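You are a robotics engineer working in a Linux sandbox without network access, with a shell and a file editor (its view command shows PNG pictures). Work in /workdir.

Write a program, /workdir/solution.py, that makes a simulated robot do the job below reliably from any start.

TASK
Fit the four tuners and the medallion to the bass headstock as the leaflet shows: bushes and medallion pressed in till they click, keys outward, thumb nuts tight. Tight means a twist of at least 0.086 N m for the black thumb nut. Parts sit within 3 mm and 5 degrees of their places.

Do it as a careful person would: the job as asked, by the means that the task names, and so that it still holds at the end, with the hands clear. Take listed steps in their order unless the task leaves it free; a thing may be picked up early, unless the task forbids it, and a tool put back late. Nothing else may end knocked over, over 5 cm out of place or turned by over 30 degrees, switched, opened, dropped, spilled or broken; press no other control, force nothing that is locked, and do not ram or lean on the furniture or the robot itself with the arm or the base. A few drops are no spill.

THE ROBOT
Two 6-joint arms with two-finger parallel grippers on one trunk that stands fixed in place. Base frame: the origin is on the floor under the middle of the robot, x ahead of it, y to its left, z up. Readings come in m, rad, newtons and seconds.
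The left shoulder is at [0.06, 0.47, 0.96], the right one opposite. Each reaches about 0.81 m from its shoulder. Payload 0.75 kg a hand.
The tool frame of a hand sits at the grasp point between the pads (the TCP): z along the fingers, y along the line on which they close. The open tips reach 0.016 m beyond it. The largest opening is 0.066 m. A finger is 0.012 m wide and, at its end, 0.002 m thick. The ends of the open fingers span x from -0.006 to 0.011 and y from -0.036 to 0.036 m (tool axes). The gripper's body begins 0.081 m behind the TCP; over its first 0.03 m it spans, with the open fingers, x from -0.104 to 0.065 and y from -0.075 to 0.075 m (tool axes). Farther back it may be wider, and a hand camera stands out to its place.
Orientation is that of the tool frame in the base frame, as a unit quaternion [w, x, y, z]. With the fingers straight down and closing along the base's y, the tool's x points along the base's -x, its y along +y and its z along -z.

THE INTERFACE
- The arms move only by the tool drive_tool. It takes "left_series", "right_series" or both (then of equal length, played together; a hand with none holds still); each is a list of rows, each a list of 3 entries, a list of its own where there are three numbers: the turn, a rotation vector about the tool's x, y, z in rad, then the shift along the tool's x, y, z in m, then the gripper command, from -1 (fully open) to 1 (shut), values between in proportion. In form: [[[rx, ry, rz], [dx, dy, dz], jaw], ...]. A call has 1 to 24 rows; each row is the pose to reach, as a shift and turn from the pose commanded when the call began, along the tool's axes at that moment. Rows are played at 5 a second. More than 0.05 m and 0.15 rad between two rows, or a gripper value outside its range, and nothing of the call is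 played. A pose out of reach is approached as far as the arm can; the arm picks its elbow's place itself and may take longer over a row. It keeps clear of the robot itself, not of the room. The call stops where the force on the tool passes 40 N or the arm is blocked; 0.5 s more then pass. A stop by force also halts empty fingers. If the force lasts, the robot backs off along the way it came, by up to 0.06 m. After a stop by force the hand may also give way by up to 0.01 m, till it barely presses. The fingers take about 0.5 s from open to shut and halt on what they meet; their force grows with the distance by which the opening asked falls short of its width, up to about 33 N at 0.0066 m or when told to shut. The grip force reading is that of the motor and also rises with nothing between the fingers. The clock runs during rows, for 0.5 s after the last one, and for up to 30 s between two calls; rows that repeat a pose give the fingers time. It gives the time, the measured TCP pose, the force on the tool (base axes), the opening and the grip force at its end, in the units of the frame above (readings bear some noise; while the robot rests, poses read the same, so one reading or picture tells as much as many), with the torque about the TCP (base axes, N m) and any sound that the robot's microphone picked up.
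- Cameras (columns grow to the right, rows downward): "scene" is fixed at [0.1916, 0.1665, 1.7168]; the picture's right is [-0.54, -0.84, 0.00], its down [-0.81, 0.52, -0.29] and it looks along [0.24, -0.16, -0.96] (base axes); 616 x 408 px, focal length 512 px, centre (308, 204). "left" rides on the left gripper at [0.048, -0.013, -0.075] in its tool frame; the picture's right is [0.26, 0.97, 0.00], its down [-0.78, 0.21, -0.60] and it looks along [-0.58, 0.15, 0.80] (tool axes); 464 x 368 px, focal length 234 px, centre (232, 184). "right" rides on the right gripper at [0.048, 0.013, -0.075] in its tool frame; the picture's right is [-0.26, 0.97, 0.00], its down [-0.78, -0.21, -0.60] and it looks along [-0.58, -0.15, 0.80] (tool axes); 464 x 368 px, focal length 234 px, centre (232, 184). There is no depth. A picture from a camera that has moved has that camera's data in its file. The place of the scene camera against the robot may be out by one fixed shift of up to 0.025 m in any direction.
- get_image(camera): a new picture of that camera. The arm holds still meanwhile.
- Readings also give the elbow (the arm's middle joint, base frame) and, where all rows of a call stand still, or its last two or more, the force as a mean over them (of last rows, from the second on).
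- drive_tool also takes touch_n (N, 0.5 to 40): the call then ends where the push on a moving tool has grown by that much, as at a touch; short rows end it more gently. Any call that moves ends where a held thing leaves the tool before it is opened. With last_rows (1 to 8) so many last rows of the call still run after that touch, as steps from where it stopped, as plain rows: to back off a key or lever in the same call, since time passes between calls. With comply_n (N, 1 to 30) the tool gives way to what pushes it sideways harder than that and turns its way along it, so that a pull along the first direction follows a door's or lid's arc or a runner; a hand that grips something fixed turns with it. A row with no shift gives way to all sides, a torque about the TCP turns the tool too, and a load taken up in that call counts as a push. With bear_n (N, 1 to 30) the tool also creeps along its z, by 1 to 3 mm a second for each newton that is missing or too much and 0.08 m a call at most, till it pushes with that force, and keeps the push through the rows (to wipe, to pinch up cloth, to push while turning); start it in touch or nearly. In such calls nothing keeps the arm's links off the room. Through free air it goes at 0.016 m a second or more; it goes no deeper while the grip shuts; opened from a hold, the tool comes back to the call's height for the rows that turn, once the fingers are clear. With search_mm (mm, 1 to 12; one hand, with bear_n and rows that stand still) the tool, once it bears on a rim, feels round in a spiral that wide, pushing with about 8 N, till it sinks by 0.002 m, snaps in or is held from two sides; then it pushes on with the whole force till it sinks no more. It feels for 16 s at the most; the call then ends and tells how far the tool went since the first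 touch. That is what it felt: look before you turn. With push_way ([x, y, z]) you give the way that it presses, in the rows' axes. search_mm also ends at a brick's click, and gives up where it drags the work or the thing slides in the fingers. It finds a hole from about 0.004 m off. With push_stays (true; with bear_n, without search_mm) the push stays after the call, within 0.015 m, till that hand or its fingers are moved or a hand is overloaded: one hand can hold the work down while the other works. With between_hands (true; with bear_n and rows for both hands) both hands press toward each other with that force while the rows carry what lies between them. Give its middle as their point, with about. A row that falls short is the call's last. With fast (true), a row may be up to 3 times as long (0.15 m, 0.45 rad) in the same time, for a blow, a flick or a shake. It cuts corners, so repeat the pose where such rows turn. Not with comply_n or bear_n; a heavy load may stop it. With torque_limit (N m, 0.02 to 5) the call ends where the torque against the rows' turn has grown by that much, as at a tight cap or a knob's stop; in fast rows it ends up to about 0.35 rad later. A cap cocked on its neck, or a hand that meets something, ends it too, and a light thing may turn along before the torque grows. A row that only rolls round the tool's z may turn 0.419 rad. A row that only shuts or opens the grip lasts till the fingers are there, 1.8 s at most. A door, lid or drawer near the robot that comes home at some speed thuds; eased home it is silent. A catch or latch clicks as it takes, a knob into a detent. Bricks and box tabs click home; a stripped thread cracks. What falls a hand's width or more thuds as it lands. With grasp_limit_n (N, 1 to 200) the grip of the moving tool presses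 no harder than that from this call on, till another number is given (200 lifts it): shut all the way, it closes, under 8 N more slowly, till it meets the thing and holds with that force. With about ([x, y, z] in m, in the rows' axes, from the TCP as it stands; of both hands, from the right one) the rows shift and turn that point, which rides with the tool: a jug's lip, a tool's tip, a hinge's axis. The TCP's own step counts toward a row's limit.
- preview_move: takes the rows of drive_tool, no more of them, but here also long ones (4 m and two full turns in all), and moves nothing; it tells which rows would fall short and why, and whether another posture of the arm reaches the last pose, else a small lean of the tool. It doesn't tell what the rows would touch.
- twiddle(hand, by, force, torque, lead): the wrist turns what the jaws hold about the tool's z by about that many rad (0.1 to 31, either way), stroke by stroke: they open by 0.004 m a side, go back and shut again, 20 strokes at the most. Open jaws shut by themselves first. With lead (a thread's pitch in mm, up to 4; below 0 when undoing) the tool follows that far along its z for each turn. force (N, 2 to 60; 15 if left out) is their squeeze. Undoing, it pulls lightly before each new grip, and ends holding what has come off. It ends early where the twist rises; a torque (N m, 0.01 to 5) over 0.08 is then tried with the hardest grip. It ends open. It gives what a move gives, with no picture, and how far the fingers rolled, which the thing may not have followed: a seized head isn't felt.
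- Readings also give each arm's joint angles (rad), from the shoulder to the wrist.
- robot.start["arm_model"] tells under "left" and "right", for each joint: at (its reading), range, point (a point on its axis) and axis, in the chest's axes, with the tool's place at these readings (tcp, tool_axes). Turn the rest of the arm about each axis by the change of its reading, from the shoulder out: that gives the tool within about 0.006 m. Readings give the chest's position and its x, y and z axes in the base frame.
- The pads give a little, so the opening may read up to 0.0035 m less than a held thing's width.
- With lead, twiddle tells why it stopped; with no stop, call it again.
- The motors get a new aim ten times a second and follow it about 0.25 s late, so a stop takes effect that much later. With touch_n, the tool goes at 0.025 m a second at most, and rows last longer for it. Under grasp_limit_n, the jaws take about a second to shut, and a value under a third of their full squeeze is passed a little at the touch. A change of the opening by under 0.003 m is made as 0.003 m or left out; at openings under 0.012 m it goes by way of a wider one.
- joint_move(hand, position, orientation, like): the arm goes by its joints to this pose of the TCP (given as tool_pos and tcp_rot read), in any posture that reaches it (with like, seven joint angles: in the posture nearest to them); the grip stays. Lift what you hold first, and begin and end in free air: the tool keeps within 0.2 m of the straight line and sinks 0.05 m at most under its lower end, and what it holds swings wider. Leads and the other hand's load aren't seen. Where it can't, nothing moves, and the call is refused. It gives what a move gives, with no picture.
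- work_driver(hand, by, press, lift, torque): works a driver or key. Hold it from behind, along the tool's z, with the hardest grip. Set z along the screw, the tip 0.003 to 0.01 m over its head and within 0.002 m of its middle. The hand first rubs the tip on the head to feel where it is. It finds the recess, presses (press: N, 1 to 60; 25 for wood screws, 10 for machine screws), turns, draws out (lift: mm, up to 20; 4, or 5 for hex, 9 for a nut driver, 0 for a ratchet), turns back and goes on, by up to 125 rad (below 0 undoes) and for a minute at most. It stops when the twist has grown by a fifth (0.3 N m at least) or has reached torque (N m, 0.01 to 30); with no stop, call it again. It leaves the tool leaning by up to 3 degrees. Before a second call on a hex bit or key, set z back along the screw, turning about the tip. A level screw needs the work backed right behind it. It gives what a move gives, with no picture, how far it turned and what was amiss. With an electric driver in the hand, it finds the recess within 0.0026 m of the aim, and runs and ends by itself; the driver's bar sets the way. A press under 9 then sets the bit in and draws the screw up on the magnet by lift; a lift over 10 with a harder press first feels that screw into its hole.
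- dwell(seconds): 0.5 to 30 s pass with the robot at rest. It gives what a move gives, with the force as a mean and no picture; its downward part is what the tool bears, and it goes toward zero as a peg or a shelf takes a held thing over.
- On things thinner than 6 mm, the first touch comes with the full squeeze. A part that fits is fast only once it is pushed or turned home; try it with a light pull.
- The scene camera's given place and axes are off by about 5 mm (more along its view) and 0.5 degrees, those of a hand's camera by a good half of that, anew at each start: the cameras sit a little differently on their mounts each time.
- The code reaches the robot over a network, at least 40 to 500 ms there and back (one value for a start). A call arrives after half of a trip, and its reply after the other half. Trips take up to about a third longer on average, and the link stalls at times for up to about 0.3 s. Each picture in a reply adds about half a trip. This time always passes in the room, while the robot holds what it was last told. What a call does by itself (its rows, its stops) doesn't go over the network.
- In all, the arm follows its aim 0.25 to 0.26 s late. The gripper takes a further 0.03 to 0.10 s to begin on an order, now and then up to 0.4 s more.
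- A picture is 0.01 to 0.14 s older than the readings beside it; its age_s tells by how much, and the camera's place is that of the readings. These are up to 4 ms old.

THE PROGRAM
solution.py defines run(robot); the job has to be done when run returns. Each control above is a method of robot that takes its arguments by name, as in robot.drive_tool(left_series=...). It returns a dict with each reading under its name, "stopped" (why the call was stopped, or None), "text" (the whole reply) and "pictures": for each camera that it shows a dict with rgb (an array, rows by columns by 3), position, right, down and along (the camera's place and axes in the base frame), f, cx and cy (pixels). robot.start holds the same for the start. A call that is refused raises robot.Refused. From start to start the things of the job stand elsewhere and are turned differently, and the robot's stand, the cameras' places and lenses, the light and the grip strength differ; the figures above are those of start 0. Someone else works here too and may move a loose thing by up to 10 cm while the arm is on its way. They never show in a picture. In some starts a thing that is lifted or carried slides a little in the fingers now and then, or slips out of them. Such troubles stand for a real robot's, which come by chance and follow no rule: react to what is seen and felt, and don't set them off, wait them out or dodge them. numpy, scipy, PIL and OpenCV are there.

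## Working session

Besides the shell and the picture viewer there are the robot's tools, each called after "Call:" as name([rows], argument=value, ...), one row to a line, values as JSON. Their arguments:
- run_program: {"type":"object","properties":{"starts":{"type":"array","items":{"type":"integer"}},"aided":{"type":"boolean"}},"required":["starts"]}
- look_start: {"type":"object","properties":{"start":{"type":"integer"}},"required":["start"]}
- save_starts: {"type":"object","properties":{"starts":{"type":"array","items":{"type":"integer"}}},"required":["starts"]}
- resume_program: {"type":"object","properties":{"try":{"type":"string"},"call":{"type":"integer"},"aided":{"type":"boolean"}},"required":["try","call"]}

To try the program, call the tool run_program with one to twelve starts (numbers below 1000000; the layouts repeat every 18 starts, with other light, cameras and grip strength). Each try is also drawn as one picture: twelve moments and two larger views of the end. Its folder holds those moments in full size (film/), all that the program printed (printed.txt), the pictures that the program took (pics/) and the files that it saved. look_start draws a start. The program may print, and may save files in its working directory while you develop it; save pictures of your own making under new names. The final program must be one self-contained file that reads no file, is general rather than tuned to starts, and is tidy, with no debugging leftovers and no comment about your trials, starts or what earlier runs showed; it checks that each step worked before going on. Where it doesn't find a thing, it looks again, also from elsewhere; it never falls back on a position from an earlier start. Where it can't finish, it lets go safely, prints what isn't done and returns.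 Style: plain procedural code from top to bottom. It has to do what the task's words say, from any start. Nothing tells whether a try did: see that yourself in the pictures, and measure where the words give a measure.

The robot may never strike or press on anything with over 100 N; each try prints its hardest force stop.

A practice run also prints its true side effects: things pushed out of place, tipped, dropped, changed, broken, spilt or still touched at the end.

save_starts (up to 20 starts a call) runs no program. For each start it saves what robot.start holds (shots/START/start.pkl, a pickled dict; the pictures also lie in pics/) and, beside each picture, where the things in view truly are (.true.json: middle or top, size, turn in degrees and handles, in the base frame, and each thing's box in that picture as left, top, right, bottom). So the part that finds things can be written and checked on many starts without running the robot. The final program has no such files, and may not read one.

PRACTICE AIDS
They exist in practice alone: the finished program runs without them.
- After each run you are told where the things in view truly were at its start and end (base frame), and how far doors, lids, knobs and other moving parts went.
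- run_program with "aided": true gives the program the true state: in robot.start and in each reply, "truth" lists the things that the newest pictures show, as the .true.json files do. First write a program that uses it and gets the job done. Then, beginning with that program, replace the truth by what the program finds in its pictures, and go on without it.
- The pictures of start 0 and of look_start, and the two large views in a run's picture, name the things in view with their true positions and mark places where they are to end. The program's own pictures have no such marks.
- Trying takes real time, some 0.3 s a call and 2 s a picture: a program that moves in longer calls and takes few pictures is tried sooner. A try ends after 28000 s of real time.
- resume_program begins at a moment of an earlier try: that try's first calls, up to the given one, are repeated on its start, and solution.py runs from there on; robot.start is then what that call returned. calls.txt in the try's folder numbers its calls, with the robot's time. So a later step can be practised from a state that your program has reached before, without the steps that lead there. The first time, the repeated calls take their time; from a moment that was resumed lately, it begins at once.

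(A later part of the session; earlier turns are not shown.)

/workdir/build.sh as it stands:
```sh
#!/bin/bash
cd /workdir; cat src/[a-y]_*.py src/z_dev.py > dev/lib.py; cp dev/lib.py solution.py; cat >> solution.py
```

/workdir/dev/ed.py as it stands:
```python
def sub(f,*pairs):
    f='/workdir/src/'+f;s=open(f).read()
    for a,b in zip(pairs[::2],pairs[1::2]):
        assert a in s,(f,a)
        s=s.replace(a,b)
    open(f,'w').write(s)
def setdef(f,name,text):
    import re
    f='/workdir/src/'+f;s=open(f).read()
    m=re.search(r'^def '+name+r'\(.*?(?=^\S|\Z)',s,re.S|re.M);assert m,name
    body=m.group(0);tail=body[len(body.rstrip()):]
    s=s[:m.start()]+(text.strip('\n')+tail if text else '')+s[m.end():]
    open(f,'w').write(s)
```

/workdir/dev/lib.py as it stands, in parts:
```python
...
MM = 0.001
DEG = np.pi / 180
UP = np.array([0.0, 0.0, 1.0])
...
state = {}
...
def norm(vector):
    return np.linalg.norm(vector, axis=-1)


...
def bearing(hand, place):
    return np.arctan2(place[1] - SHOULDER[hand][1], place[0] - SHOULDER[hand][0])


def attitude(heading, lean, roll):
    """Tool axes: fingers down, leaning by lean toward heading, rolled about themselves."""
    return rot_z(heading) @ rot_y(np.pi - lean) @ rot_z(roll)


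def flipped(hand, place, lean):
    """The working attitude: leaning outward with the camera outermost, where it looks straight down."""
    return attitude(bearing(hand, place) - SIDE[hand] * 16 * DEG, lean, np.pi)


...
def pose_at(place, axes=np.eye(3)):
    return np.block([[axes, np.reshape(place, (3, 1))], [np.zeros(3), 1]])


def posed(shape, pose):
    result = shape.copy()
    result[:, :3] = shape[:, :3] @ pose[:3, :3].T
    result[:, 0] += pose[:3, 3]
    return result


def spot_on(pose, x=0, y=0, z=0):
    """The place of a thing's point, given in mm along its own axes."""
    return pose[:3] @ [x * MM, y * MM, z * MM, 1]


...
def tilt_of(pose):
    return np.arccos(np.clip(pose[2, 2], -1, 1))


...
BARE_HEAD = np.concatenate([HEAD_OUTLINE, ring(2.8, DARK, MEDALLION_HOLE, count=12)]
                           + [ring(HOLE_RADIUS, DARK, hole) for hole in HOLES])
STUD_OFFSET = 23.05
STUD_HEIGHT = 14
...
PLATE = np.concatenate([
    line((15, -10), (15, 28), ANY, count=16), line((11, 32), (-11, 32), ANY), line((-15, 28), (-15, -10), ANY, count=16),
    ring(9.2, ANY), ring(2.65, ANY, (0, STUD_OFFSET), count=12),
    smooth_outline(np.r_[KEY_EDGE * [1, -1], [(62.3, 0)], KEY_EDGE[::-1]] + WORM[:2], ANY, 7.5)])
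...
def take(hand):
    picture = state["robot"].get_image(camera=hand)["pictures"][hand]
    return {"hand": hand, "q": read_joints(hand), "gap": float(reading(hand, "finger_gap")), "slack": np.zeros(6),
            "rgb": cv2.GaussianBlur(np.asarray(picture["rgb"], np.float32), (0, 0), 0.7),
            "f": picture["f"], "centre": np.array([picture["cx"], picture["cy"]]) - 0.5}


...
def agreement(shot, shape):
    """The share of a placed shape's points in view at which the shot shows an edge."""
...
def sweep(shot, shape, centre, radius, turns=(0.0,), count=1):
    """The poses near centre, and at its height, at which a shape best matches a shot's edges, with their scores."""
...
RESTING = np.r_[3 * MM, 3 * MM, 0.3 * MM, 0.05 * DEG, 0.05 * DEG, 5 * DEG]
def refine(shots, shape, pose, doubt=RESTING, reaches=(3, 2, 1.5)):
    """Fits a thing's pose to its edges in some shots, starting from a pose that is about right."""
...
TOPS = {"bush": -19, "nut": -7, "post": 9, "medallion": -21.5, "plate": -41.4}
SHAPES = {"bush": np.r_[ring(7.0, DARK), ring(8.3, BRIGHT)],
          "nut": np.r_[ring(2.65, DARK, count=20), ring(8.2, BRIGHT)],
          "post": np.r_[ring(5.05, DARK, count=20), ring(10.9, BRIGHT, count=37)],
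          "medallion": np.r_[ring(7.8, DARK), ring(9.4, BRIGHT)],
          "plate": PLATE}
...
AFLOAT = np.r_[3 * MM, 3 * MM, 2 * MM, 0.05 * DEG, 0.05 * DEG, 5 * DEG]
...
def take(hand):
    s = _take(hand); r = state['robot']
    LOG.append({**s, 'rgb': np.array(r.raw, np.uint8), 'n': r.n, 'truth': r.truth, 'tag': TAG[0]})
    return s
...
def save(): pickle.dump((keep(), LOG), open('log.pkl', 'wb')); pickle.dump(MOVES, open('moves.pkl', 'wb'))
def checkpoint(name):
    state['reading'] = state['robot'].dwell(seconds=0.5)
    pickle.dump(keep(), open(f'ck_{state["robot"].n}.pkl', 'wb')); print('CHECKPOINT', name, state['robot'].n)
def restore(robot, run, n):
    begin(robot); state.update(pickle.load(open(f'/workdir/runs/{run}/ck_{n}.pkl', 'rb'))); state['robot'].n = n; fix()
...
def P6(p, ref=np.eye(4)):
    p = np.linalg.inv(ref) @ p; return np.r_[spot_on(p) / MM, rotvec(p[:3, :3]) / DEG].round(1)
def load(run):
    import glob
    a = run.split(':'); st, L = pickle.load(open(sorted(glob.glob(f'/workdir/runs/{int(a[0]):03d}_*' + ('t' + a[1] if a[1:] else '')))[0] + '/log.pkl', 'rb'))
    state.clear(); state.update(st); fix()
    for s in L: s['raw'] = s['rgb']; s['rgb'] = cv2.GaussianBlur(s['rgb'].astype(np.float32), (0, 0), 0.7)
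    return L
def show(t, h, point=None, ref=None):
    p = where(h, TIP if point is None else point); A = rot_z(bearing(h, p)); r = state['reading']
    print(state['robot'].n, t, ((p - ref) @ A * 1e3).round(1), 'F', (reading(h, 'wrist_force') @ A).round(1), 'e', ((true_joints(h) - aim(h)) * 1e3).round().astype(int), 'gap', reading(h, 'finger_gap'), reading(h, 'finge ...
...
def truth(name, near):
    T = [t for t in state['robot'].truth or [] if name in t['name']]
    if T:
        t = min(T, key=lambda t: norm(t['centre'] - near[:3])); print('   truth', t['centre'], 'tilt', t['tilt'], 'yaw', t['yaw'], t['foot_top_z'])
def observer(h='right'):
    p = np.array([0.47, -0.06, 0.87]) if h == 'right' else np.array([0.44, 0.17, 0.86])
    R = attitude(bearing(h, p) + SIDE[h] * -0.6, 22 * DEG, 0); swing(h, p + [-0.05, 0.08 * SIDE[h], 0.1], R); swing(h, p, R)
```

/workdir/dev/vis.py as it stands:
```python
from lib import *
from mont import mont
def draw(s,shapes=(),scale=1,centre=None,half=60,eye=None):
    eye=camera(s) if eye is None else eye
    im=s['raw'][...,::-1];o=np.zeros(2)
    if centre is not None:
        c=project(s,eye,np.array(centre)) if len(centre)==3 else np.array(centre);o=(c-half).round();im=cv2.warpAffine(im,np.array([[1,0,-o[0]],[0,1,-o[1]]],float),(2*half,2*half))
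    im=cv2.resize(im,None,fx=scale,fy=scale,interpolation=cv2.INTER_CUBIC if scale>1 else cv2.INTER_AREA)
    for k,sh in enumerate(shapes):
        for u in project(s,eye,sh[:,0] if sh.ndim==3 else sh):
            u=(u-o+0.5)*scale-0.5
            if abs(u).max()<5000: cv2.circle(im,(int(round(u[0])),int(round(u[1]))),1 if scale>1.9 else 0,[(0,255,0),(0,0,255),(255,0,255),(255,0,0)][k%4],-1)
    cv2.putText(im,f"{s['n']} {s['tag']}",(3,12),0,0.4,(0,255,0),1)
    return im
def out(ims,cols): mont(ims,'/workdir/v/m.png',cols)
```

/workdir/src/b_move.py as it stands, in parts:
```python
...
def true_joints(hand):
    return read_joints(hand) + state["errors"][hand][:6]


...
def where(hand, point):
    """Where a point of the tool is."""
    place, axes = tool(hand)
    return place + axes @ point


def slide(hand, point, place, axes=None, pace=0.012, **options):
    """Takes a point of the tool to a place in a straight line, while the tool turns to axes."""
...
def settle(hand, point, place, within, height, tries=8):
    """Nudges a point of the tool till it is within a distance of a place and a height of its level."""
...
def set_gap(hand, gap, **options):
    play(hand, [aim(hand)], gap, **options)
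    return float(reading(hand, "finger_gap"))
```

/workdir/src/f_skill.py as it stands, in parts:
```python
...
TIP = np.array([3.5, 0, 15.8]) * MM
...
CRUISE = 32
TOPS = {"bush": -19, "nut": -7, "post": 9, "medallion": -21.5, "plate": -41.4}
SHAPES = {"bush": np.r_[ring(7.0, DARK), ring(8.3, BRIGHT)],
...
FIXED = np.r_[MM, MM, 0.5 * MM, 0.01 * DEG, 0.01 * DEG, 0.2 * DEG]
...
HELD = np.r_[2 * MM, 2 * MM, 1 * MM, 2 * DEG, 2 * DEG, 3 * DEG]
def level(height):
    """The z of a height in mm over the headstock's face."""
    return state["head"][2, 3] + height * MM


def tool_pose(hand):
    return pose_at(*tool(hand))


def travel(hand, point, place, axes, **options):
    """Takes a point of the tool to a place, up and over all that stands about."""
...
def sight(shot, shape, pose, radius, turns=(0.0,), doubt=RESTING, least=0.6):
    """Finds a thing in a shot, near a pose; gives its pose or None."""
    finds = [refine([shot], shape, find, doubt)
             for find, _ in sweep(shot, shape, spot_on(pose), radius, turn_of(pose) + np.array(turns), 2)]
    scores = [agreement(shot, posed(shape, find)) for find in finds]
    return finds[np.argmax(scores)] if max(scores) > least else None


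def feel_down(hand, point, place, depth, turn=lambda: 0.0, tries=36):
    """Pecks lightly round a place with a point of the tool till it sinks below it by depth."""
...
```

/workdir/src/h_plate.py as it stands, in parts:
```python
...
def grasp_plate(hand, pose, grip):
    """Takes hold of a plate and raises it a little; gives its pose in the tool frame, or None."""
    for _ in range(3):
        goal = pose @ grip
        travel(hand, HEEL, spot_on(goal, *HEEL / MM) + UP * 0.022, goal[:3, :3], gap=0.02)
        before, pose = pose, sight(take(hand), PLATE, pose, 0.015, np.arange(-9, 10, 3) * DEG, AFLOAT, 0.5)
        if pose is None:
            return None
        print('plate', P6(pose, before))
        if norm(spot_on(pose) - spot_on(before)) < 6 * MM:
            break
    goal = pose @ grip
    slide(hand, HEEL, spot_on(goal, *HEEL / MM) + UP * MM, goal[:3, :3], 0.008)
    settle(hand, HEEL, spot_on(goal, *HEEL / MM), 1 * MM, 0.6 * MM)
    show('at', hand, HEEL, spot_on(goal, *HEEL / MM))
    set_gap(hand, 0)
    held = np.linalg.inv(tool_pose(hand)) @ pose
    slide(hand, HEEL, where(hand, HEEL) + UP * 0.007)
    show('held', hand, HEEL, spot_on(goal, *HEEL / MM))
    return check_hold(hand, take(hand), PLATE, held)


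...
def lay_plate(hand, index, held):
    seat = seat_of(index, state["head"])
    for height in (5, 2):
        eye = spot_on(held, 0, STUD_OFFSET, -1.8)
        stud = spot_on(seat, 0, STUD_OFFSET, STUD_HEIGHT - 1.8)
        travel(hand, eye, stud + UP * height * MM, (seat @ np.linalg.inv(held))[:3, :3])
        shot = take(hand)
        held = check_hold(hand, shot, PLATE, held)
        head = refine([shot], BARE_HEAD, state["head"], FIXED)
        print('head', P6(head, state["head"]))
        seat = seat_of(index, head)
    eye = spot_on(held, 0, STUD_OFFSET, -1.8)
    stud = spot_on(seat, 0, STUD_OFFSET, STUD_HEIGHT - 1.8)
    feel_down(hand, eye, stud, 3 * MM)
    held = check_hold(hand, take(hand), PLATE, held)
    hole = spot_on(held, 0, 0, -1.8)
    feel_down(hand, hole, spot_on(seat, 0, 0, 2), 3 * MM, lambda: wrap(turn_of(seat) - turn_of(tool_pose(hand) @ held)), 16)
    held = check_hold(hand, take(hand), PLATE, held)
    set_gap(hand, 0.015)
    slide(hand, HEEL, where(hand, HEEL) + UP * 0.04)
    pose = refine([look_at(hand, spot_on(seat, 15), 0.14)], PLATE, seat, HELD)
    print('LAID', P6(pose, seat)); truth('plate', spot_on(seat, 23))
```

Call:
resume_program(try="019_start2", call=255, aided=true)

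```text
start 2: the program ran to its end; ended at 664 s after 157 calls; force stops 0; side effects: none; picture: runs/024_start2/film.png
truly, at the start (base frame, m): tuner plate middle [0.46, 0.117, 0.746], turned -120.0 degrees; geared string post middle [0.441, -0.069, 0.769], turned -90.0 degrees; tuner plate middle [0.453, 0.282, 0.746], turned -59.0 degrees; geared string post middle [0.441, -0.123, 0.769], turned -90.0 degrees; tuner plate middle [0.574, 0.203, 0.746], turned -89.0 degrees; geared string post middle [0.441, -0.177, 0.769], turned -90.0 degrees; tuner plate middle [0.614, 0.334, 0.746], turned -62.0 degrees; geared string post middle [0.441, -0.231, 0.769], turned -90.0 degrees; brass bush middle [0.361, 0.18, 0.757], turned -90.0 degrees; black thumb nut middle [0.361, -0.07, 0.766], turned -90.0 degrees; brass bush middle [0.354, 0.115, 0.757], turned -93.0 degrees; black thumb nut middle [0.361, -0.12, 0.766], turned -90.0 degrees; brass bush middle [0.361, 0.08, 0.757], turned -90.0 degrees; black thumb nut middle [0.361, -0.17, 0.766], turned -90.0 degrees; brass bush middle [0.361, 0.03, 0.757], turned -90.0 degrees; black thumb nut middle [0.361, -0.22, 0.766], turned -90.0 degrees
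truly, at the end (base frame, m): tuner plate middle [0.578, 0.018, 0.79], turned 90.0 degrees; geared string post middle [0.441, -0.069, 0.769], turned -90.0 degrees; tuner plate middle [0.578, 0.088, 0.79], turned 90.0 degrees; geared string post middle [0.441, -0.123, 0.769], turned -90.0 degrees; tuner plate middle [0.488, 0.038, 0.79], turned -90.0 degrees; geared string post middle [0.441, -0.177, 0.769], turned -90.0 degrees; tuner plate middle [0.488, 0.109, 0.79], turned -90.0 degrees; geared string post middle [0.441, -0.231, 0.769], turned -90.0 degrees; brass bush middle [0.512, 0.108, 0.78], turned -90.0 degrees; black thumb nut middle [0.361, -0.07, 0.766], turned -90.0 degrees; brass bush middle [0.554, 0.088, 0.78], turned -85.0 degrees; black thumb nut middle [0.361, -0.12, 0.766], turned -90.0 degrees; brass bush middle [0.512, 0.038, 0.78], turned -81.0 degrees; black thumb nut middle [0.361, -0.17, 0.766], turned -90.0 degrees; brass bush middle [0.554, 0.018, 0.781], turned -74.0 degrees; black thumb nut middle [0.361, -0.22, 0.766], turned -90.0 degrees
1 25  7 -2  4  1] gap 0.0067 33.1  
hold [-0.   0.2  0.1  0.9 -0.9 -0.1] 0.81 tilt 1.9
   truth [0.488, 0.109, 0.801] tilt 1 yaw -90.0 [0.793, 0.808]
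369 peck [ 0.8 -0.6  3.2] F [ 3.6 -1.  -1.2] e [ 0 21 10 -1 -5  4] gap 0.0067 33.1  
370 peck [-0.7 -0.7  0.8] F [ 4.5  0.  -2.5] e [-1 21 12  0  0 -4] gap 0.0067 33.6  
371 peck [ 0.1 -0.9 -0.7] F [ 4.  -0.  -1.6] e [ 0 20 10 -5 -1  2] gap 0.0067 33.2  
372 peck [-0.2 -0.7 -2.6] F [ 4.7 -0.5 -2.3] e [ 0 21 10 -3  0  3] gap 0.0067 33.4  
373 peck [ 0.2 -0.5 -4.2] F [ 5.5 -0.9 -1.4] e [ 0 20 12 -2 -3  4] gap 0.0067 32.9  
hold [ 0.1  0.1 -0.3  0.4 -0.2 -0.1] 0.86 tilt 1.9
   truth [0.488, 0.109, 0.791] tilt 1 yaw -90.0 [0.784, 0.798]
LAID [ 0.1  0.2 -1.1  0.5 -0.5 -0.1]
   truth [0.488, 0.109, 0.79] tilt 0 yaw -90.0 [0.784, 0.797]
PLATE 3 [-0.33  0.   -0.95] -0.26456213356161196
plate [-1.5  2.3 -3.7  0.  -0.   0.3]
386 at [ 0.1  0.2 -0.4] F [ 0.9  0.1 -1.8] e [ 0 23 10  0 -1  2] gap 0.0198 0.0  
388 held [-1.4  0.2  2.4] F [ 1.4 -1.2 -3.1] e [ 0 30 10  0 -1  2] gap 0.0067 33.0  
hold [ 0.6 -0.4  0.   1.4  2.8  0.3] 0.86 tilt 2.7
   truth [0.573, 0.204, 0.748] tilt 1 yaw -89.0 [0.74, 0.755]
CHECKPOINT held 390
hold [ 0.2  0.5 -1.1 -0.4 -0.5 -0.1] 0.84 tilt 0.7
   truth [0.487, 0.038, 0.813] tilt 2 yaw -90.0 [0.805, 0.82]
head [-0.3  0.6  0.   0.   0.  -0.1]
hold [ 0.1  0.2 -0.5  1.1 -0.2  0.2] 0.77 tilt 1.3
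   truth [0.487, 0.039, 0.805] tilt 1 yaw -90.0 [0.798, 0.812]
head [0.1 0.2 0.7 0.  0.  0. ]
397 peck [-0.  -0.6 -2.9] F [-8.1  0.4 -0.7] e [-1 24  8 -1  2  0] gap 0.0067 32.2  
398 peck [ 1.6 -0.6 -3.4] F [ 6.9 -0.5 -0.7] e [-1 24  6  0 -3 -1] gap 0.0067 32.8  
hold [-0.1 -0.1 -0.2  1.2 -0.6 -0.2] 0.81 tilt 2.6
   truth [0.488, 0.038, 0.802] tilt 1 yaw -90.0 [0.796, 0.809]
400 peck [-0.4 -0.8  1.2] F [ 7.5 -1.2 -2.3] e [-1 30  6 -3  1 -3] gap 0.0067 33.5  
401 peck [-0.2 -0.6 -1.2] F [-6.4  0.  -2.2] e [ 1 24 10 -5  0  5] gap 0.0067 32.9  
402 peck [-0.1 -0.5 -1.9] F [-7.7 -0.5 -2. ] e [ 0 20 13 -4 -1  3] gap 0.0067 32.5  
403 peck [ 0.3 -0.7 -1.9] F [ 4.2  0.1 -0.7] e [ 0 22  5 -5  5  7] gap 0.0067 33.0  
404 peck [-0.  -0.5 -2. ] F [-12.2   1.5  -1.6] e [ 0 23  5 -5  7  2] gap 0.0067 32.2  
405 peck [ 1.2 -0.6 -3.9] F [10.7 -1.5 -0.6] e [ 0 25  7 -2 -3  1] gap 0.0067 33.3  
hold [ 0.   0.1 -0.   0.2  0.3  0.3] 0.84 tilt 2.4
   truth [0.489, 0.038, 0.793] tilt 1 yaw -90.0 [0.786, 0.8]
LAID [-0.7  0.6 -1.6  1.1 -0.9 -0. ]
   truth [0.488, 0.038, 0.79] tilt 0 yaw -90.0 [0.784, 0.797]
CHECKPOINT plates 412
```

```bash
cd /workdir; sed 's/ e \[[^]]*\]//; s/gap [0-9. ]*//' runs/024_start2/printed.txt | head -90 | grep -v "^head\|CHECK" | cut -c1-110 | tail -84
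```

```text
[array([ 480. ,  290.3,  742.9,    0. ,    0. , -148.8]), array([485.4, 101.4, 744.7,   0. ,  -0. , 149.3]), a
PLATE 0 [ 0.44  0.   -0.9 ] -0.43563941106052706
plate [-1.1  0.5  0.3 -0.  -0.  -0.4]
269 at [0.4 0.4 0.2] F [-0.4  0.6 -0.2] 
271 held [1.  0.3 5.5] F [ 3.3  0.7 -2.2] 
hold [ 0.5  0.1 -1.   1.5  1.4 -0.5] 0.87 tilt 2.1
   truth [0.453, 0.282, 0.75] tilt 1 yaw -59.0 [0.743, 0.757]
hold [-0.  -0.1 -0.4  0.  -0.6 -0.1] 0.81 tilt 0.4
   truth [0.577, 0.087, 0.81] tilt 1 yaw 90.0 [0.803, 0.817]
hold [ 0.  -0.  -0.3  0.6 -0.6 -0. ] 0.83 tilt 0.8
   truth [0.576, 0.088, 0.809] tilt 1 yaw 91.0 [0.802, 0.816]
281 peck [-1.8  0.   0.3] F [-8.9  2.2 -0.7] 
282 peck [ 0.4 -0.7 -1.2] F [-3.8 -0.2 -1. ] 
283 peck [ 0.3 -0.4 -3. ] F [ 4.2 -0.4 -0.8] 
hold [ 0.  -0.1  0.1  0.1  0.3 -0. ] 0.77 tilt 0.8
   truth [0.579, 0.088, 0.803] tilt 2 yaw 92.0 [0.796, 0.81]
285 peck [-0.3 -0.3  3.2] F [-2.5  1.7 -2.1] 
286 peck [-0.7 -0.4 -0.5] F [ 1.4  0.6 -1.4] 
287 peck [-0.4 -0.5 -4.2] F [-7.3  1.2 -2.8] 
hold [ 0.1  0.1 -0.6 -0.  -1.1 -0. ] 0.74 tilt 2.1
   truth [0.578, 0.088, 0.791] tilt 1 yaw 90.0 [0.784, 0.798]
LAID [-0.6 -0.3 -0.1 -2.4 -0.8  0.5]
   truth [0.578, 0.088, 0.79] tilt 0 yaw 90.0 [0.784, 0.797]
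PLATE 1 [ 0.64 -0.13 -0.75] 0.7484848905478367
restage -1.7617727249482065 -149.99999999999997
plate [-0.4 -0.2 -0.2 -0.   0.   0.3]
299 at [-0.   0.2  0.3] F [0.4 1.  0. ] 
301 held [-0.4 -0.2  4.5] F [ 2.2  0.  -3. ] 
hold [ 0.5 -0.6  0.8 -2.   1.6  0.4] 0.56 tilt 2.3
   truth [0.459, 0.118, 0.75] tilt 0 yaw -120.0 [0.744, 0.757]
plate [-1.2  2.3 -1.1  0.  -0.  -0.8]
324 at [3.5 1.7 3.9] F [-3.9 -0.2  1.7] 
326 held [4.1 2.2 9.3] F [ 0.8 -0.1 -1.6] 
hold [ 0.1 -0.3 -0.1 -4.6  1.4 -2.3] 0.85 tilt 4.5
   truth [0.454, 0.282, 0.749] tilt 6 yaw -63.0 [0.74, 0.759]
hold [ 0.3 -0.1 -0.8  1.8 -1.2  0.6] 0.84 tilt 1.9
   truth [0.576, 0.018, 0.807] tilt 1 yaw 90.0 [0.8, 0.814]
hold [ 0.   0.1  0.3  0.  -0.   0.2] 0.84 tilt 0.3
   truth [0.576, 0.016, 0.806] tilt 2 yaw 90.0 [0.798, 0.814]
336 peck [-0.   0.4  1.3] F [-10.6   3.4  -0.5] 
337 peck [-0.2  0.4 -1.7] F [ 9.9 -1.9 -1.5] 
338 peck [ 0.   0.2 -4.7] F [-4.7  0.8  0.6] 
hold [ 0.2 -0.2 -0.7 -0.4 -0.3 -0.3] 0.66 tilt 0.5
   truth [0.578, 0.018, 0.8] tilt 3 yaw 90.0 [0.791, 0.808]
340 peck [ 0.3 -0.4 -1.3] F [ 3.4 -1.1 -1.1] 
341 peck [ 0.6 -0.1 -3.5] F [-1.9  1.5 -0.6] 
hold [-0.   0.2  0.6 -1.8  0.2  0.1] 0.81 tilt 1.7
   truth [0.578, 0.018, 0.792] tilt 2 yaw 90.0 [0.784, 0.799]
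LAID [-0.5  0.3  0.5 -1.8 -1.   0.4]
   truth [0.578, 0.018, 0.79] tilt 0 yaw 90.0 [0.784, 0.797]
PLATE 2 [-0.31  0.   -0.95] -0.2735326024605931
plate [-0.9  0.6 -3.   0.   0.  -0.4]
354 at [-0.   0.2 -0.6] F [-4.3  0.9 -0.4] 
356 held [-0.5  0.2  4.4] F [-4.3  0.4 -1.5] 
hold [-0.6  0.  -0.6  1.5  1.5  0.5] 0.92 tilt 1.9
   truth [0.613, 0.335, 0.749] tilt 1 yaw -61.0 [0.742, 0.756]
hold [-0.3 -0.  -1.4 -2.   3.7 -0.1] 0.88 tilt 4.2
   truth [0.488, 0.11, 0.807] tilt 4 yaw -90.0 [0.797, 0.817]
hold [ 0.2  0.3 -0.8  0.8  0.3  0.2] 0.92 tilt 0.9
   truth [0.489, 0.11, 0.808] tilt 1 yaw -90.0 [0.802, 0.815]
365 peck [-0.4 -0.4  1.8] F [-5.1  0.3 -1.2] 
366 peck [-0.4 -0.6 -1.5] F [-1.9 -0.3 -1.9] 
367 peck [-0.8 -0.6 -5.1] F [-7.5 -0.1 -1.2] 
hold [-0.   0.2  0.1  0.9 -0.9 -0.1] 0.81 tilt 1.9
   truth [0.488, 0.109, 0.801] tilt 1 yaw -90.0 [0.793, 0.808]
369 peck [ 0.8 -0.6  3.2] F [ 3.6 -1.  -1.2] 
370 peck [-0.7 -0.7  0.8] F [ 4.5  0.  -2.5] 
371 peck [ 0.1 -0.9 -0.7] F [ 4.  -0.  -1.6] 
372 peck [-0.2 -0.7 -2.6] F [ 4.7 -0.5 -2.3] 
373 peck [ 0.2 -0.5 -4.2] F [ 5.5 -0.9 -1.4] 
hold [ 0.1  0.1 -0.3  0.4 -0.2 -0.1] 0.86 tilt 1.9
   truth [0.488, 0.109, 0.791] tilt 1 yaw -90.0 [0.784, 0.798]
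LAID [ 0.1  0.2 -1.1  0.5 -0.5 -0.1]
   truth [0.488, 0.109, 0.79] tilt 0 yaw -90.0 [0.784, 0.797]
PLATE 3 [-0.33  0.   -0.95] -0.26456213356161196
plate [-1.5  2.3 -3.7  0.  -0.   0.3]
386 at [ 0.1  0.2 -0.4] F [ 0.9  0.1 -1.8] 
388 held [-1.4  0.2  2.4] F [ 1.4 -1.2 -3.1] 
hold [ 0.6 -0.4  0.   1.4  2.8  0.3] 0.86 tilt 2.7
   truth [0.573, 0.204, 0.748] tilt 1 yaw -89.0 [0.74, 0.755]
```

View /workdir/runs/024_start2/film.png

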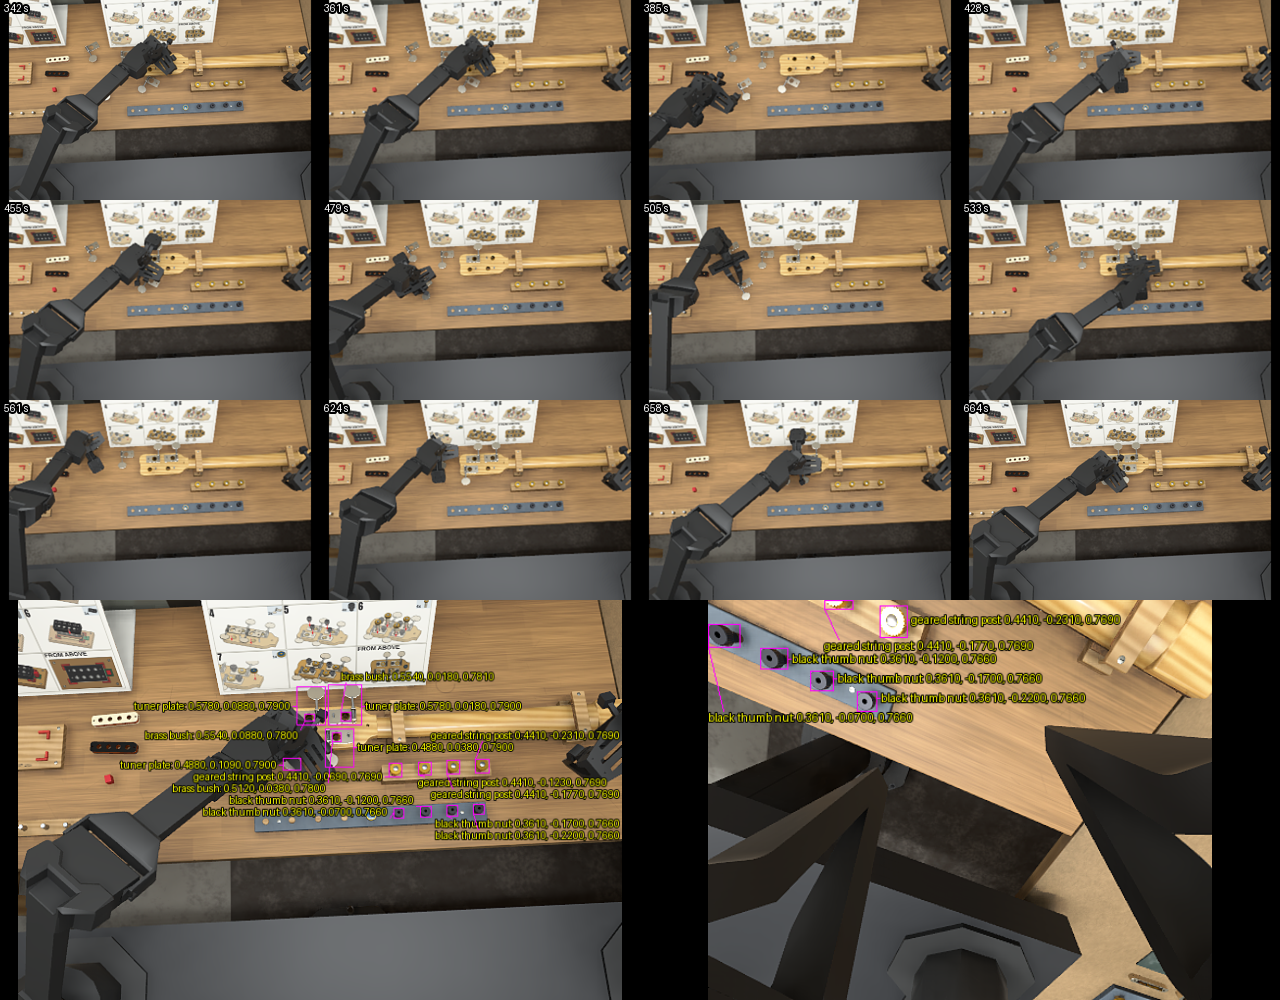

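```bash
cd /workdir/dev; cat > p4.py <<'E'
from vis import *
ims=[]
for r in('2','8','4'):
    L=load('10:'+r);H=state['head'];off=spot_on(H)-[0.533,0.063,0.784]
    for tag,kind,i,y,x in(('nut','nut',0,-0.07,.361),('nut','nut',0,-0.12,.361),('nut','nut',1,-0.22,.361),('post','post',0,-0.231,.441),('post','post',0,-0.177,.441),('med','medallion',0,-0.02,.361)):
        s=[s for s in L if s['tag']==tag][i];c=np.array([x,y,0.784+TOPS[kind]*MM])+off
        p,sc=sweep(s,SHAPES[kind],c,0.02)[0];p=refine([s],SHAPES[kind],p,AFLOAT)
        s['tag']='%.2f %.2f z%.1f'%(sc,agreement(s,posed(SHAPES[kind],p)),(p[2,3]-c[2])*1e3)
        if kind=='nut': s={**s,'raw':(255*(s['raw']/255.)**0.65).astype(np.uint8)}
        ims.append(draw(s,[posed(SHAPES[kind],p)[::2]],3.5,spot_on(p,0,0,-5),32))
out(ims,6)
E
python3 p4.py
```

```text
Traceback (most recent call last):
  File "/workdir/dev/p4.py", line 6, in <module>
    s=[s for s in L if s['tag']==tag][i];c=np.array([x,y,0.784+TOPS[kind]*MM])+off
      ~~~~~~~~~~~~~~~~~~~~~~~~~~~~~~~^^^
IndexError: list index out of range
```

View /workdir/v/m.png

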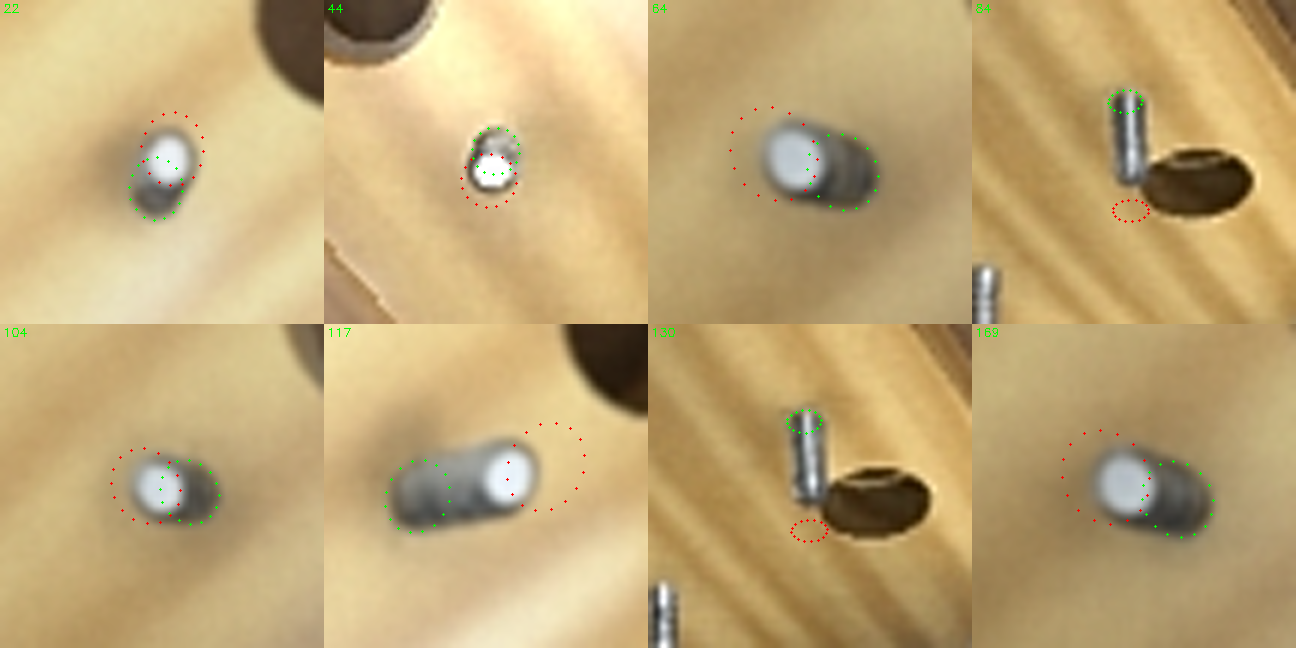

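```bash
cd /workdir/dev; sed -i "s/for r in('2','8','4')/for r in('2','8')/" p4.py; python3 p4.py
```

```text
Traceback (most recent call last):
  File "/workdir/dev/p4.py", line 6, in <module>
    s=[s for s in L if s['tag']==tag][i];c=np.array([x,y,0.784+TOPS[kind]*MM])+off
      ~~~~~~~~~~~~~~~~~~~~~~~~~~~~~~~^^^
IndexError: list index out of range
```

View /workdir/v/m.png

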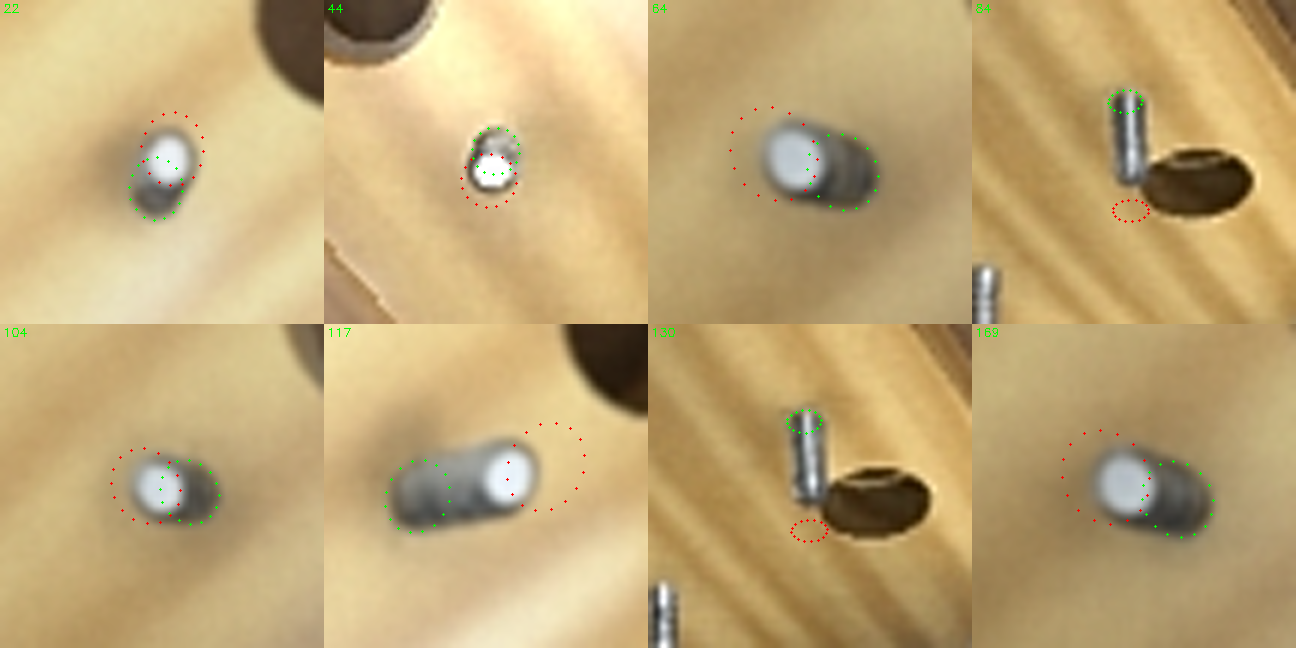

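```bash
cd /workdir/dev; sed -i "s/s=\[s for s in L if s\['tag'\]==tag\]\[i\]/s=dict([s for s in L if s['tag']==tag][i])/; s/for r in('2','8')/for r in('2','8','4')/" p4.py; python3 p4.py && echo ok
```

```text
ok
```

View /workdir/v/m.png

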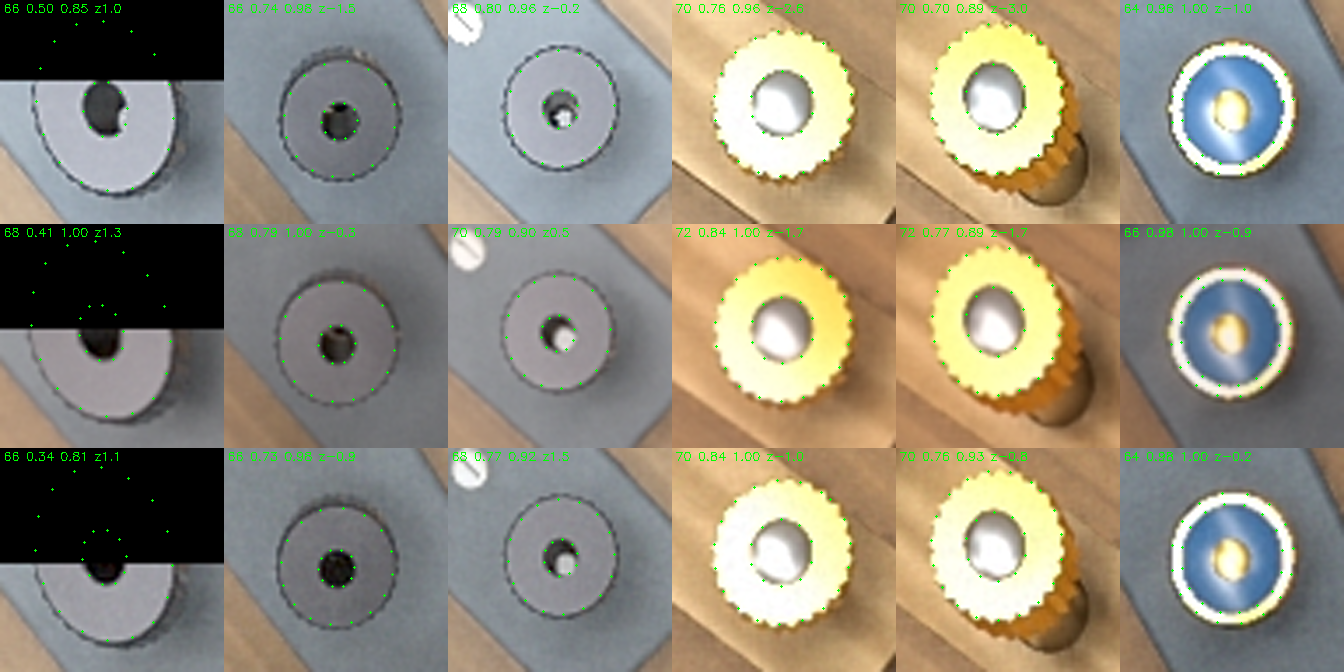

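```bash
cd /workdir/dev; python3 - <<'E'
from ed import *
setdef('h_plate.py','check_hold','')
sub('h_plate.py','check_hold(hand, take(hand), PLATE,','check_hold(hand, take(hand), "plate",','check_hold(hand, shot, PLATE,','check_hold(hand, shot, "plate",')
sub('f_skill.py','"bush": -19, "nut": -7, "post": 9, "medallion": -21.5, "plate": -41.4}','''"bush": -20, "nut": -7.5, "post": 8, "medallion": -22.5, "plate": -42.2}
LENGTHS = {"bush": 13.7, "nut": 19, "post": 49, "medallion": 10.5}
GRIP_DEPTHS = {"bush": 4.5, "nut": 7, "post": 5, "medallion": 2}''')
E
cat >> ../src/f_skill.py <<'E'


def check_hold(hand, shot, kind, held):
    """Measures how a thing sits in the fingers; gives None if it is not there."""
    pose = refine([shot], SHAPES[kind], tool_pose(hand) @ held, HELD if kind == "plate" else RESTING, (8, 5, 3, 2, 1.5))
    print('hold', P6(pose, tool_pose(hand) @ held), round(agreement(shot, posed(SHAPES[kind], pose)), 2), 'tilt', round(tilt_of(pose) / DEG, 1), end=''); truth(kind, spot_on(pose))
    return np.linalg.inv(tool_pose(hand)) @ pose


def grasp_round(hand, kind, pose, lean):
    """Takes a round part by its sides and draws it straight up; gives its pose in the tool frame, or None."""
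    for _ in range(3):
        axes = flipped(hand, spot_on(pose), lean)
        travel(hand, TIP, spot_on(pose, z=12), axes, gap=0.034)
        before, pose = pose, sight(take(hand), SHAPES[kind], pose, 0.02, doubt=AFLOAT)
        if pose is None:
            return None
        print(kind, P6(pose, before))
        if norm(spot_on(pose) - spot_on(before)) < 6 * MM:
            break
    goal = spot_on(pose, z=-GRIP_DEPTHS[kind])
    slide(hand, TIP, goal, axes, 0.008)
    settle(hand, TIP, goal, 0.6 * MM, 0.7 * MM)
    show('at', hand, TIP, goal)
    set_gap(hand, 0)
    held = check_hold(hand, take(hand), kind, np.linalg.inv(tool_pose(hand)) @ pose)
    foot = spot_on(held, z=-LENGTHS[kind])
    slide(hand, foot, np.r_[where(hand, foot)[:2], level(CRUISE)], pace=0.008)
    show('held', hand, TIP, goal)
    return held


def present(hand, kind, held, x, y, z):
    """Holds a round part just over a point of the headstock; gives the part's foot in the tool frame and that point."""
    lean = np.arccos(-held[2, 2])
    place = spot_on(state["head"], x, y, z)
    travel(hand, spot_on(held, z=-LENGTHS[kind]), place + UP * 4 * MM, flipped(hand, place, lean))
    shot = take(hand)
    held = check_hold(hand, shot, kind, held)
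    head = refine([shot], head_shape(), state["head"], FIXED)
    print('head', P6(head, state["head"]))
    return spot_on(held, z=-LENGTHS[kind]), spot_on(head, x, y, z)


def head_shape():
    return BARE_HEAD
E
cat > x.py <<'E'
def run(robot):
    restore(robot,'024_start2',412);H=state['head'];h='left'
    try:
        p=pose_at(spot_on(H,-172,-133,TOPS['nut']))
        held=grasp_round(h,'nut',p,20*DEG)
        foot,stud=present(h,'nut',held,-21,45-STUD_OFFSET,STUD_HEIGHT);observer();take('right')
        state['foot']=foot;state['stud']=stud;checkpoint('over')
        feel_down(h,foot,stud,9*MM,tries=20);take('right');truth('nut',stud)
        checkpoint('on')
        set_gap(h,0.026);take('right');truth('nut',stud);take(h)
    finally: save()
E
../build.sh < x.py; tail -3 ../runs/024_start2/calls.txt
```

```text
410 662.2 s drive_tool
411 662.5 s get_image
412 664.1 s dwell
```

Call:
resume_program(try="024_start2", call=412, aided=true)

```text
start 2: the program ran to its end; ended at 726 s after 41 calls; force stops 0; side effects: none; picture: runs/025_start2/film.png
truly, at the start (base frame, m): tuner plate middle [0.46, 0.117, 0.746], turned -120.0 degrees; geared string post middle [0.441, -0.069, 0.769], turned -90.0 degrees; tuner plate middle [0.453, 0.282, 0.746], turned -59.0 degrees; geared string post middle [0.441, -0.123, 0.769], turned -90.0 degrees; tuner plate middle [0.574, 0.203, 0.746], turned -89.0 degrees; geared string post middle [0.441, -0.177, 0.769], turned -90.0 degrees; tuner plate middle [0.614, 0.334, 0.746], turned -62.0 degrees; geared string post middle [0.441, -0.231, 0.769], turned -90.0 degrees; brass bush middle [0.361, 0.18, 0.757], turned -90.0 degrees; black thumb nut middle [0.361, -0.07, 0.766], turned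 -90.0 degrees; brass bush middle [0.354, 0.115, 0.757], turned -93.0 degrees; black thumb nut middle [0.361, -0.12, 0.766], turned -90.0 degrees; brass bush middle [0.361, 0.08, 0.757], turned -90.0 degrees; black thumb nut middle [0.361, -0.17, 0.766], turned -90.0 degrees; brass bush middle [0.361, 0.03, 0.757], turned -90.0 degrees; black thumb nut middle [0.361, -0.22, 0.766], turned -90.0 degrees
truly, at the end (base frame, m): tuner plate middle [0.578, 0.017, 0.79], turned 90.0 degrees; geared string post middle [0.441, -0.069, 0.769], turned -90.0 degrees; tuner plate middle [0.578, 0.088, 0.79], turned 90.0 degrees; tuner plate middle [0.488, 0.038, 0.79], turned -89.0 degrees; geared string post middle [0.441, -0.177, 0.769], turned -90.0 degrees; tuner plate middle [0.488, 0.108, 0.79], turned -89.0 degrees; geared string post middle [0.441, -0.231, 0.769], turned -90.0 degrees; brass bush middle [0.512, 0.108, 0.78], turned -90.0 degrees; black thumb nut middle [0.512, 0.085, 0.801], turned -70.0 degrees; brass bush middle [0.554, 0.088, 0.78], turned -85.0 degrees; black thumb nut middle [0.361, -0.12, 0.766], turned -90.0 degrees; brass bush middle [0.512, 0.038, 0.78], turned -81.0 degrees; black thumb nut middle [0.361, -0.17, 0.766], turned -90.0 degrees; brass bush middle [0.554, 0.018, 0.781], turned -74.0 degrees; black thumb nut middle [0.361, -0.22, 0.766], turned -90.0 degrees; round blue medallion middle [0.361, -0.02, 0.757], turned -90.0 degrees
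nut [ 0.2  0.2  0.3 -0.   0.  -0. ]
417 at [0.5 0.  0.1] F [ 6.5 -0.1 -1.7] e [ 0 24 10 -1 -3  1] gap 0.0339 0.0  
hold [ 0.3  0.   0.1  0.   0.  -0. ] 0.79 tilt 0.0   truth [0.361, -0.07, 0.767] tilt 0 yaw -90.0 [0.757, 0.776]
420 held [ 0.9  0.1 56.8] F [ 3.1  0.4 -1.4] e [ 0 28  6  0  0  0] gap 0.0168 32.8  
hold [-0.2  0.2 -0.1 -0.  -0.  -0. ] 0.52 tilt 0.3   truth [0.513, 0.085, 0.813] tilt 1 yaw -69.0 [0.804, 0.823]
head [-0.1  0.2  2.   0.  -0.   0. ]
CHECKPOINT over 428
429 peck [0.5 0.1 3.9] F [-2.4  0.5 -1.1] e [ 0 20 10 -1 -2 -1] gap 0.0168 33.0  
430 peck [-0.7 -0.7  1.4] F [-4.3 -0.4 -0.8] e [-1 22  9 -1  3  3] gap 0.0168 33.3  
431 peck [-0.7 -0.2 -0.7] F [-3.1 -0.  -0.5] e [ 0 21  9 -2  4  3] gap 0.0168 33.0  
432 peck [-0.4 -0.1 -2.6] F [-6.  -0.4 -1.4] e [ 1 21  9 -2  3  3] gap 0.0168 33.4  
433 peck [-0.3 -0.  -4.2] F [ 4.3  0.1 -0.4] e [ 0 20 11  1  0  0] gap 0.0168 33.4  
434 peck [ 0.1  0.2 -6.8] F [ 5.4 -0.4 -3.3] e [ 0 22 10  2 -1  3] gap 0.0166 33.0  
435 peck [ 0.3  0.  -6.7] F [-5.  -1.   0.1] e [ 1 18 10 -3  1  5] gap 0.0166 33.5  
436 peck [ 0.6  0.2 -6.8] F [3.4 0.4 1.1] e [ 1 18 11 -1 -1  4] gap 0.0166 33.2  
437 peck [ 0.7  0.1 -6.8] F [-1.2 -0.3 -0.1] e [ 1 18 10 -1 -1  2] gap 0.0166 32.6  
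438 peck [ 0.5  0.  -6.7] F [ 2.  -0.7 -0.2] e [ 0 18 10  0  1  1] gap 0.0166 32.7  
439 peck [ 0.7 -0.  -6.7] F [-3.9 -1.   0.1] e [ 0 18 10 -1 -1  1] gap 0.0166 33.0  
440 peck [ 0.7  0.2 -6.9] F [6.3 0.3 3.6] e [ 0 18 10  1  0  3] gap 0.0166 32.9  
441 peck [ 0.6  0.4 -6.2] F [ 1.6 -0.7 -0.1] e [ 0 18  8  1  2  0] gap 0.0166 33.1  
442 peck [ 0.6  0.  -6.8] F [-1.1  0.2 -0.1] e [ 2 19  9 -3  0  5] gap 0.0166 33.1  
443 peck [ 0.6  0.3 -6.8] F [ 1.3 -0.2  0.5] e [ 0 18 10 -2  1  2] gap 0.0166 33.5  
444 peck [ 0.6  0.1 -6.8] F [-1.3 -0.  -0.3] e [ 0 18 10  0 -4  3] gap 0.0166 33.1  
445 peck [ 0.1 -0.1 -6.7] F [-2.8 -0.3 -0.4] e [ 1 17  9 -1  6  4] gap 0.0166 32.6  
446 peck [ 0.6  0.3 -6. ] F [ 1.8  0.5 -0.1] e [ 0 18  6 -3  4  6] gap 0.0166 32.9  
447 peck [ 0.1 -0.  -6.7] F [-5.1 -0.4 -0.3] e [ 2 20  9 -1  1  5] gap 0.0166 32.9  
448 peck [ 0.8  0.  -7. ] F [0.7 0.3 2.7] e [ 0 18 10 -1  2  5] gap 0.0166 33.0  
   truth [0.512, 0.085, 0.801] tilt 1 yaw -70.0 [0.792, 0.811]
CHECKPOINT on 450
   truth [0.512, 0.085, 0.801] tilt 0 yaw -70.0 [0.792, 0.811]
```

```bash
cd /workdir/dev; cat > x.py <<'E'
def run(robot):
    restore(robot,'025_start2',450);H=state['head'];h='left';stud=state['stud']
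    try:
        set_gap(h,0.028)
        g=stud+UP*0.004;end=np.array([0,0,13.])*MM
        slide(h,end,g+UP*0.002,attitude(bearing(h,g),3*DEG,np.sign(true_joints(h)[5])*2.6));settle(h,end,g+UP*0.001,0.7*MM,MM);show('at',h,end,stud);print(true_joints(h))
        for by in(3,6,6,12,12):
            state['reading']=state['robot'].twiddle(hand=h,by=by,force=12,lead=0.8);show('tw',h,end,stud);print(true_joints(h),state['reading']['time'])
            take('right');truth('nut',stud)
    finally: save()
E
../build.sh < x.py
```

```text
(no output)
```

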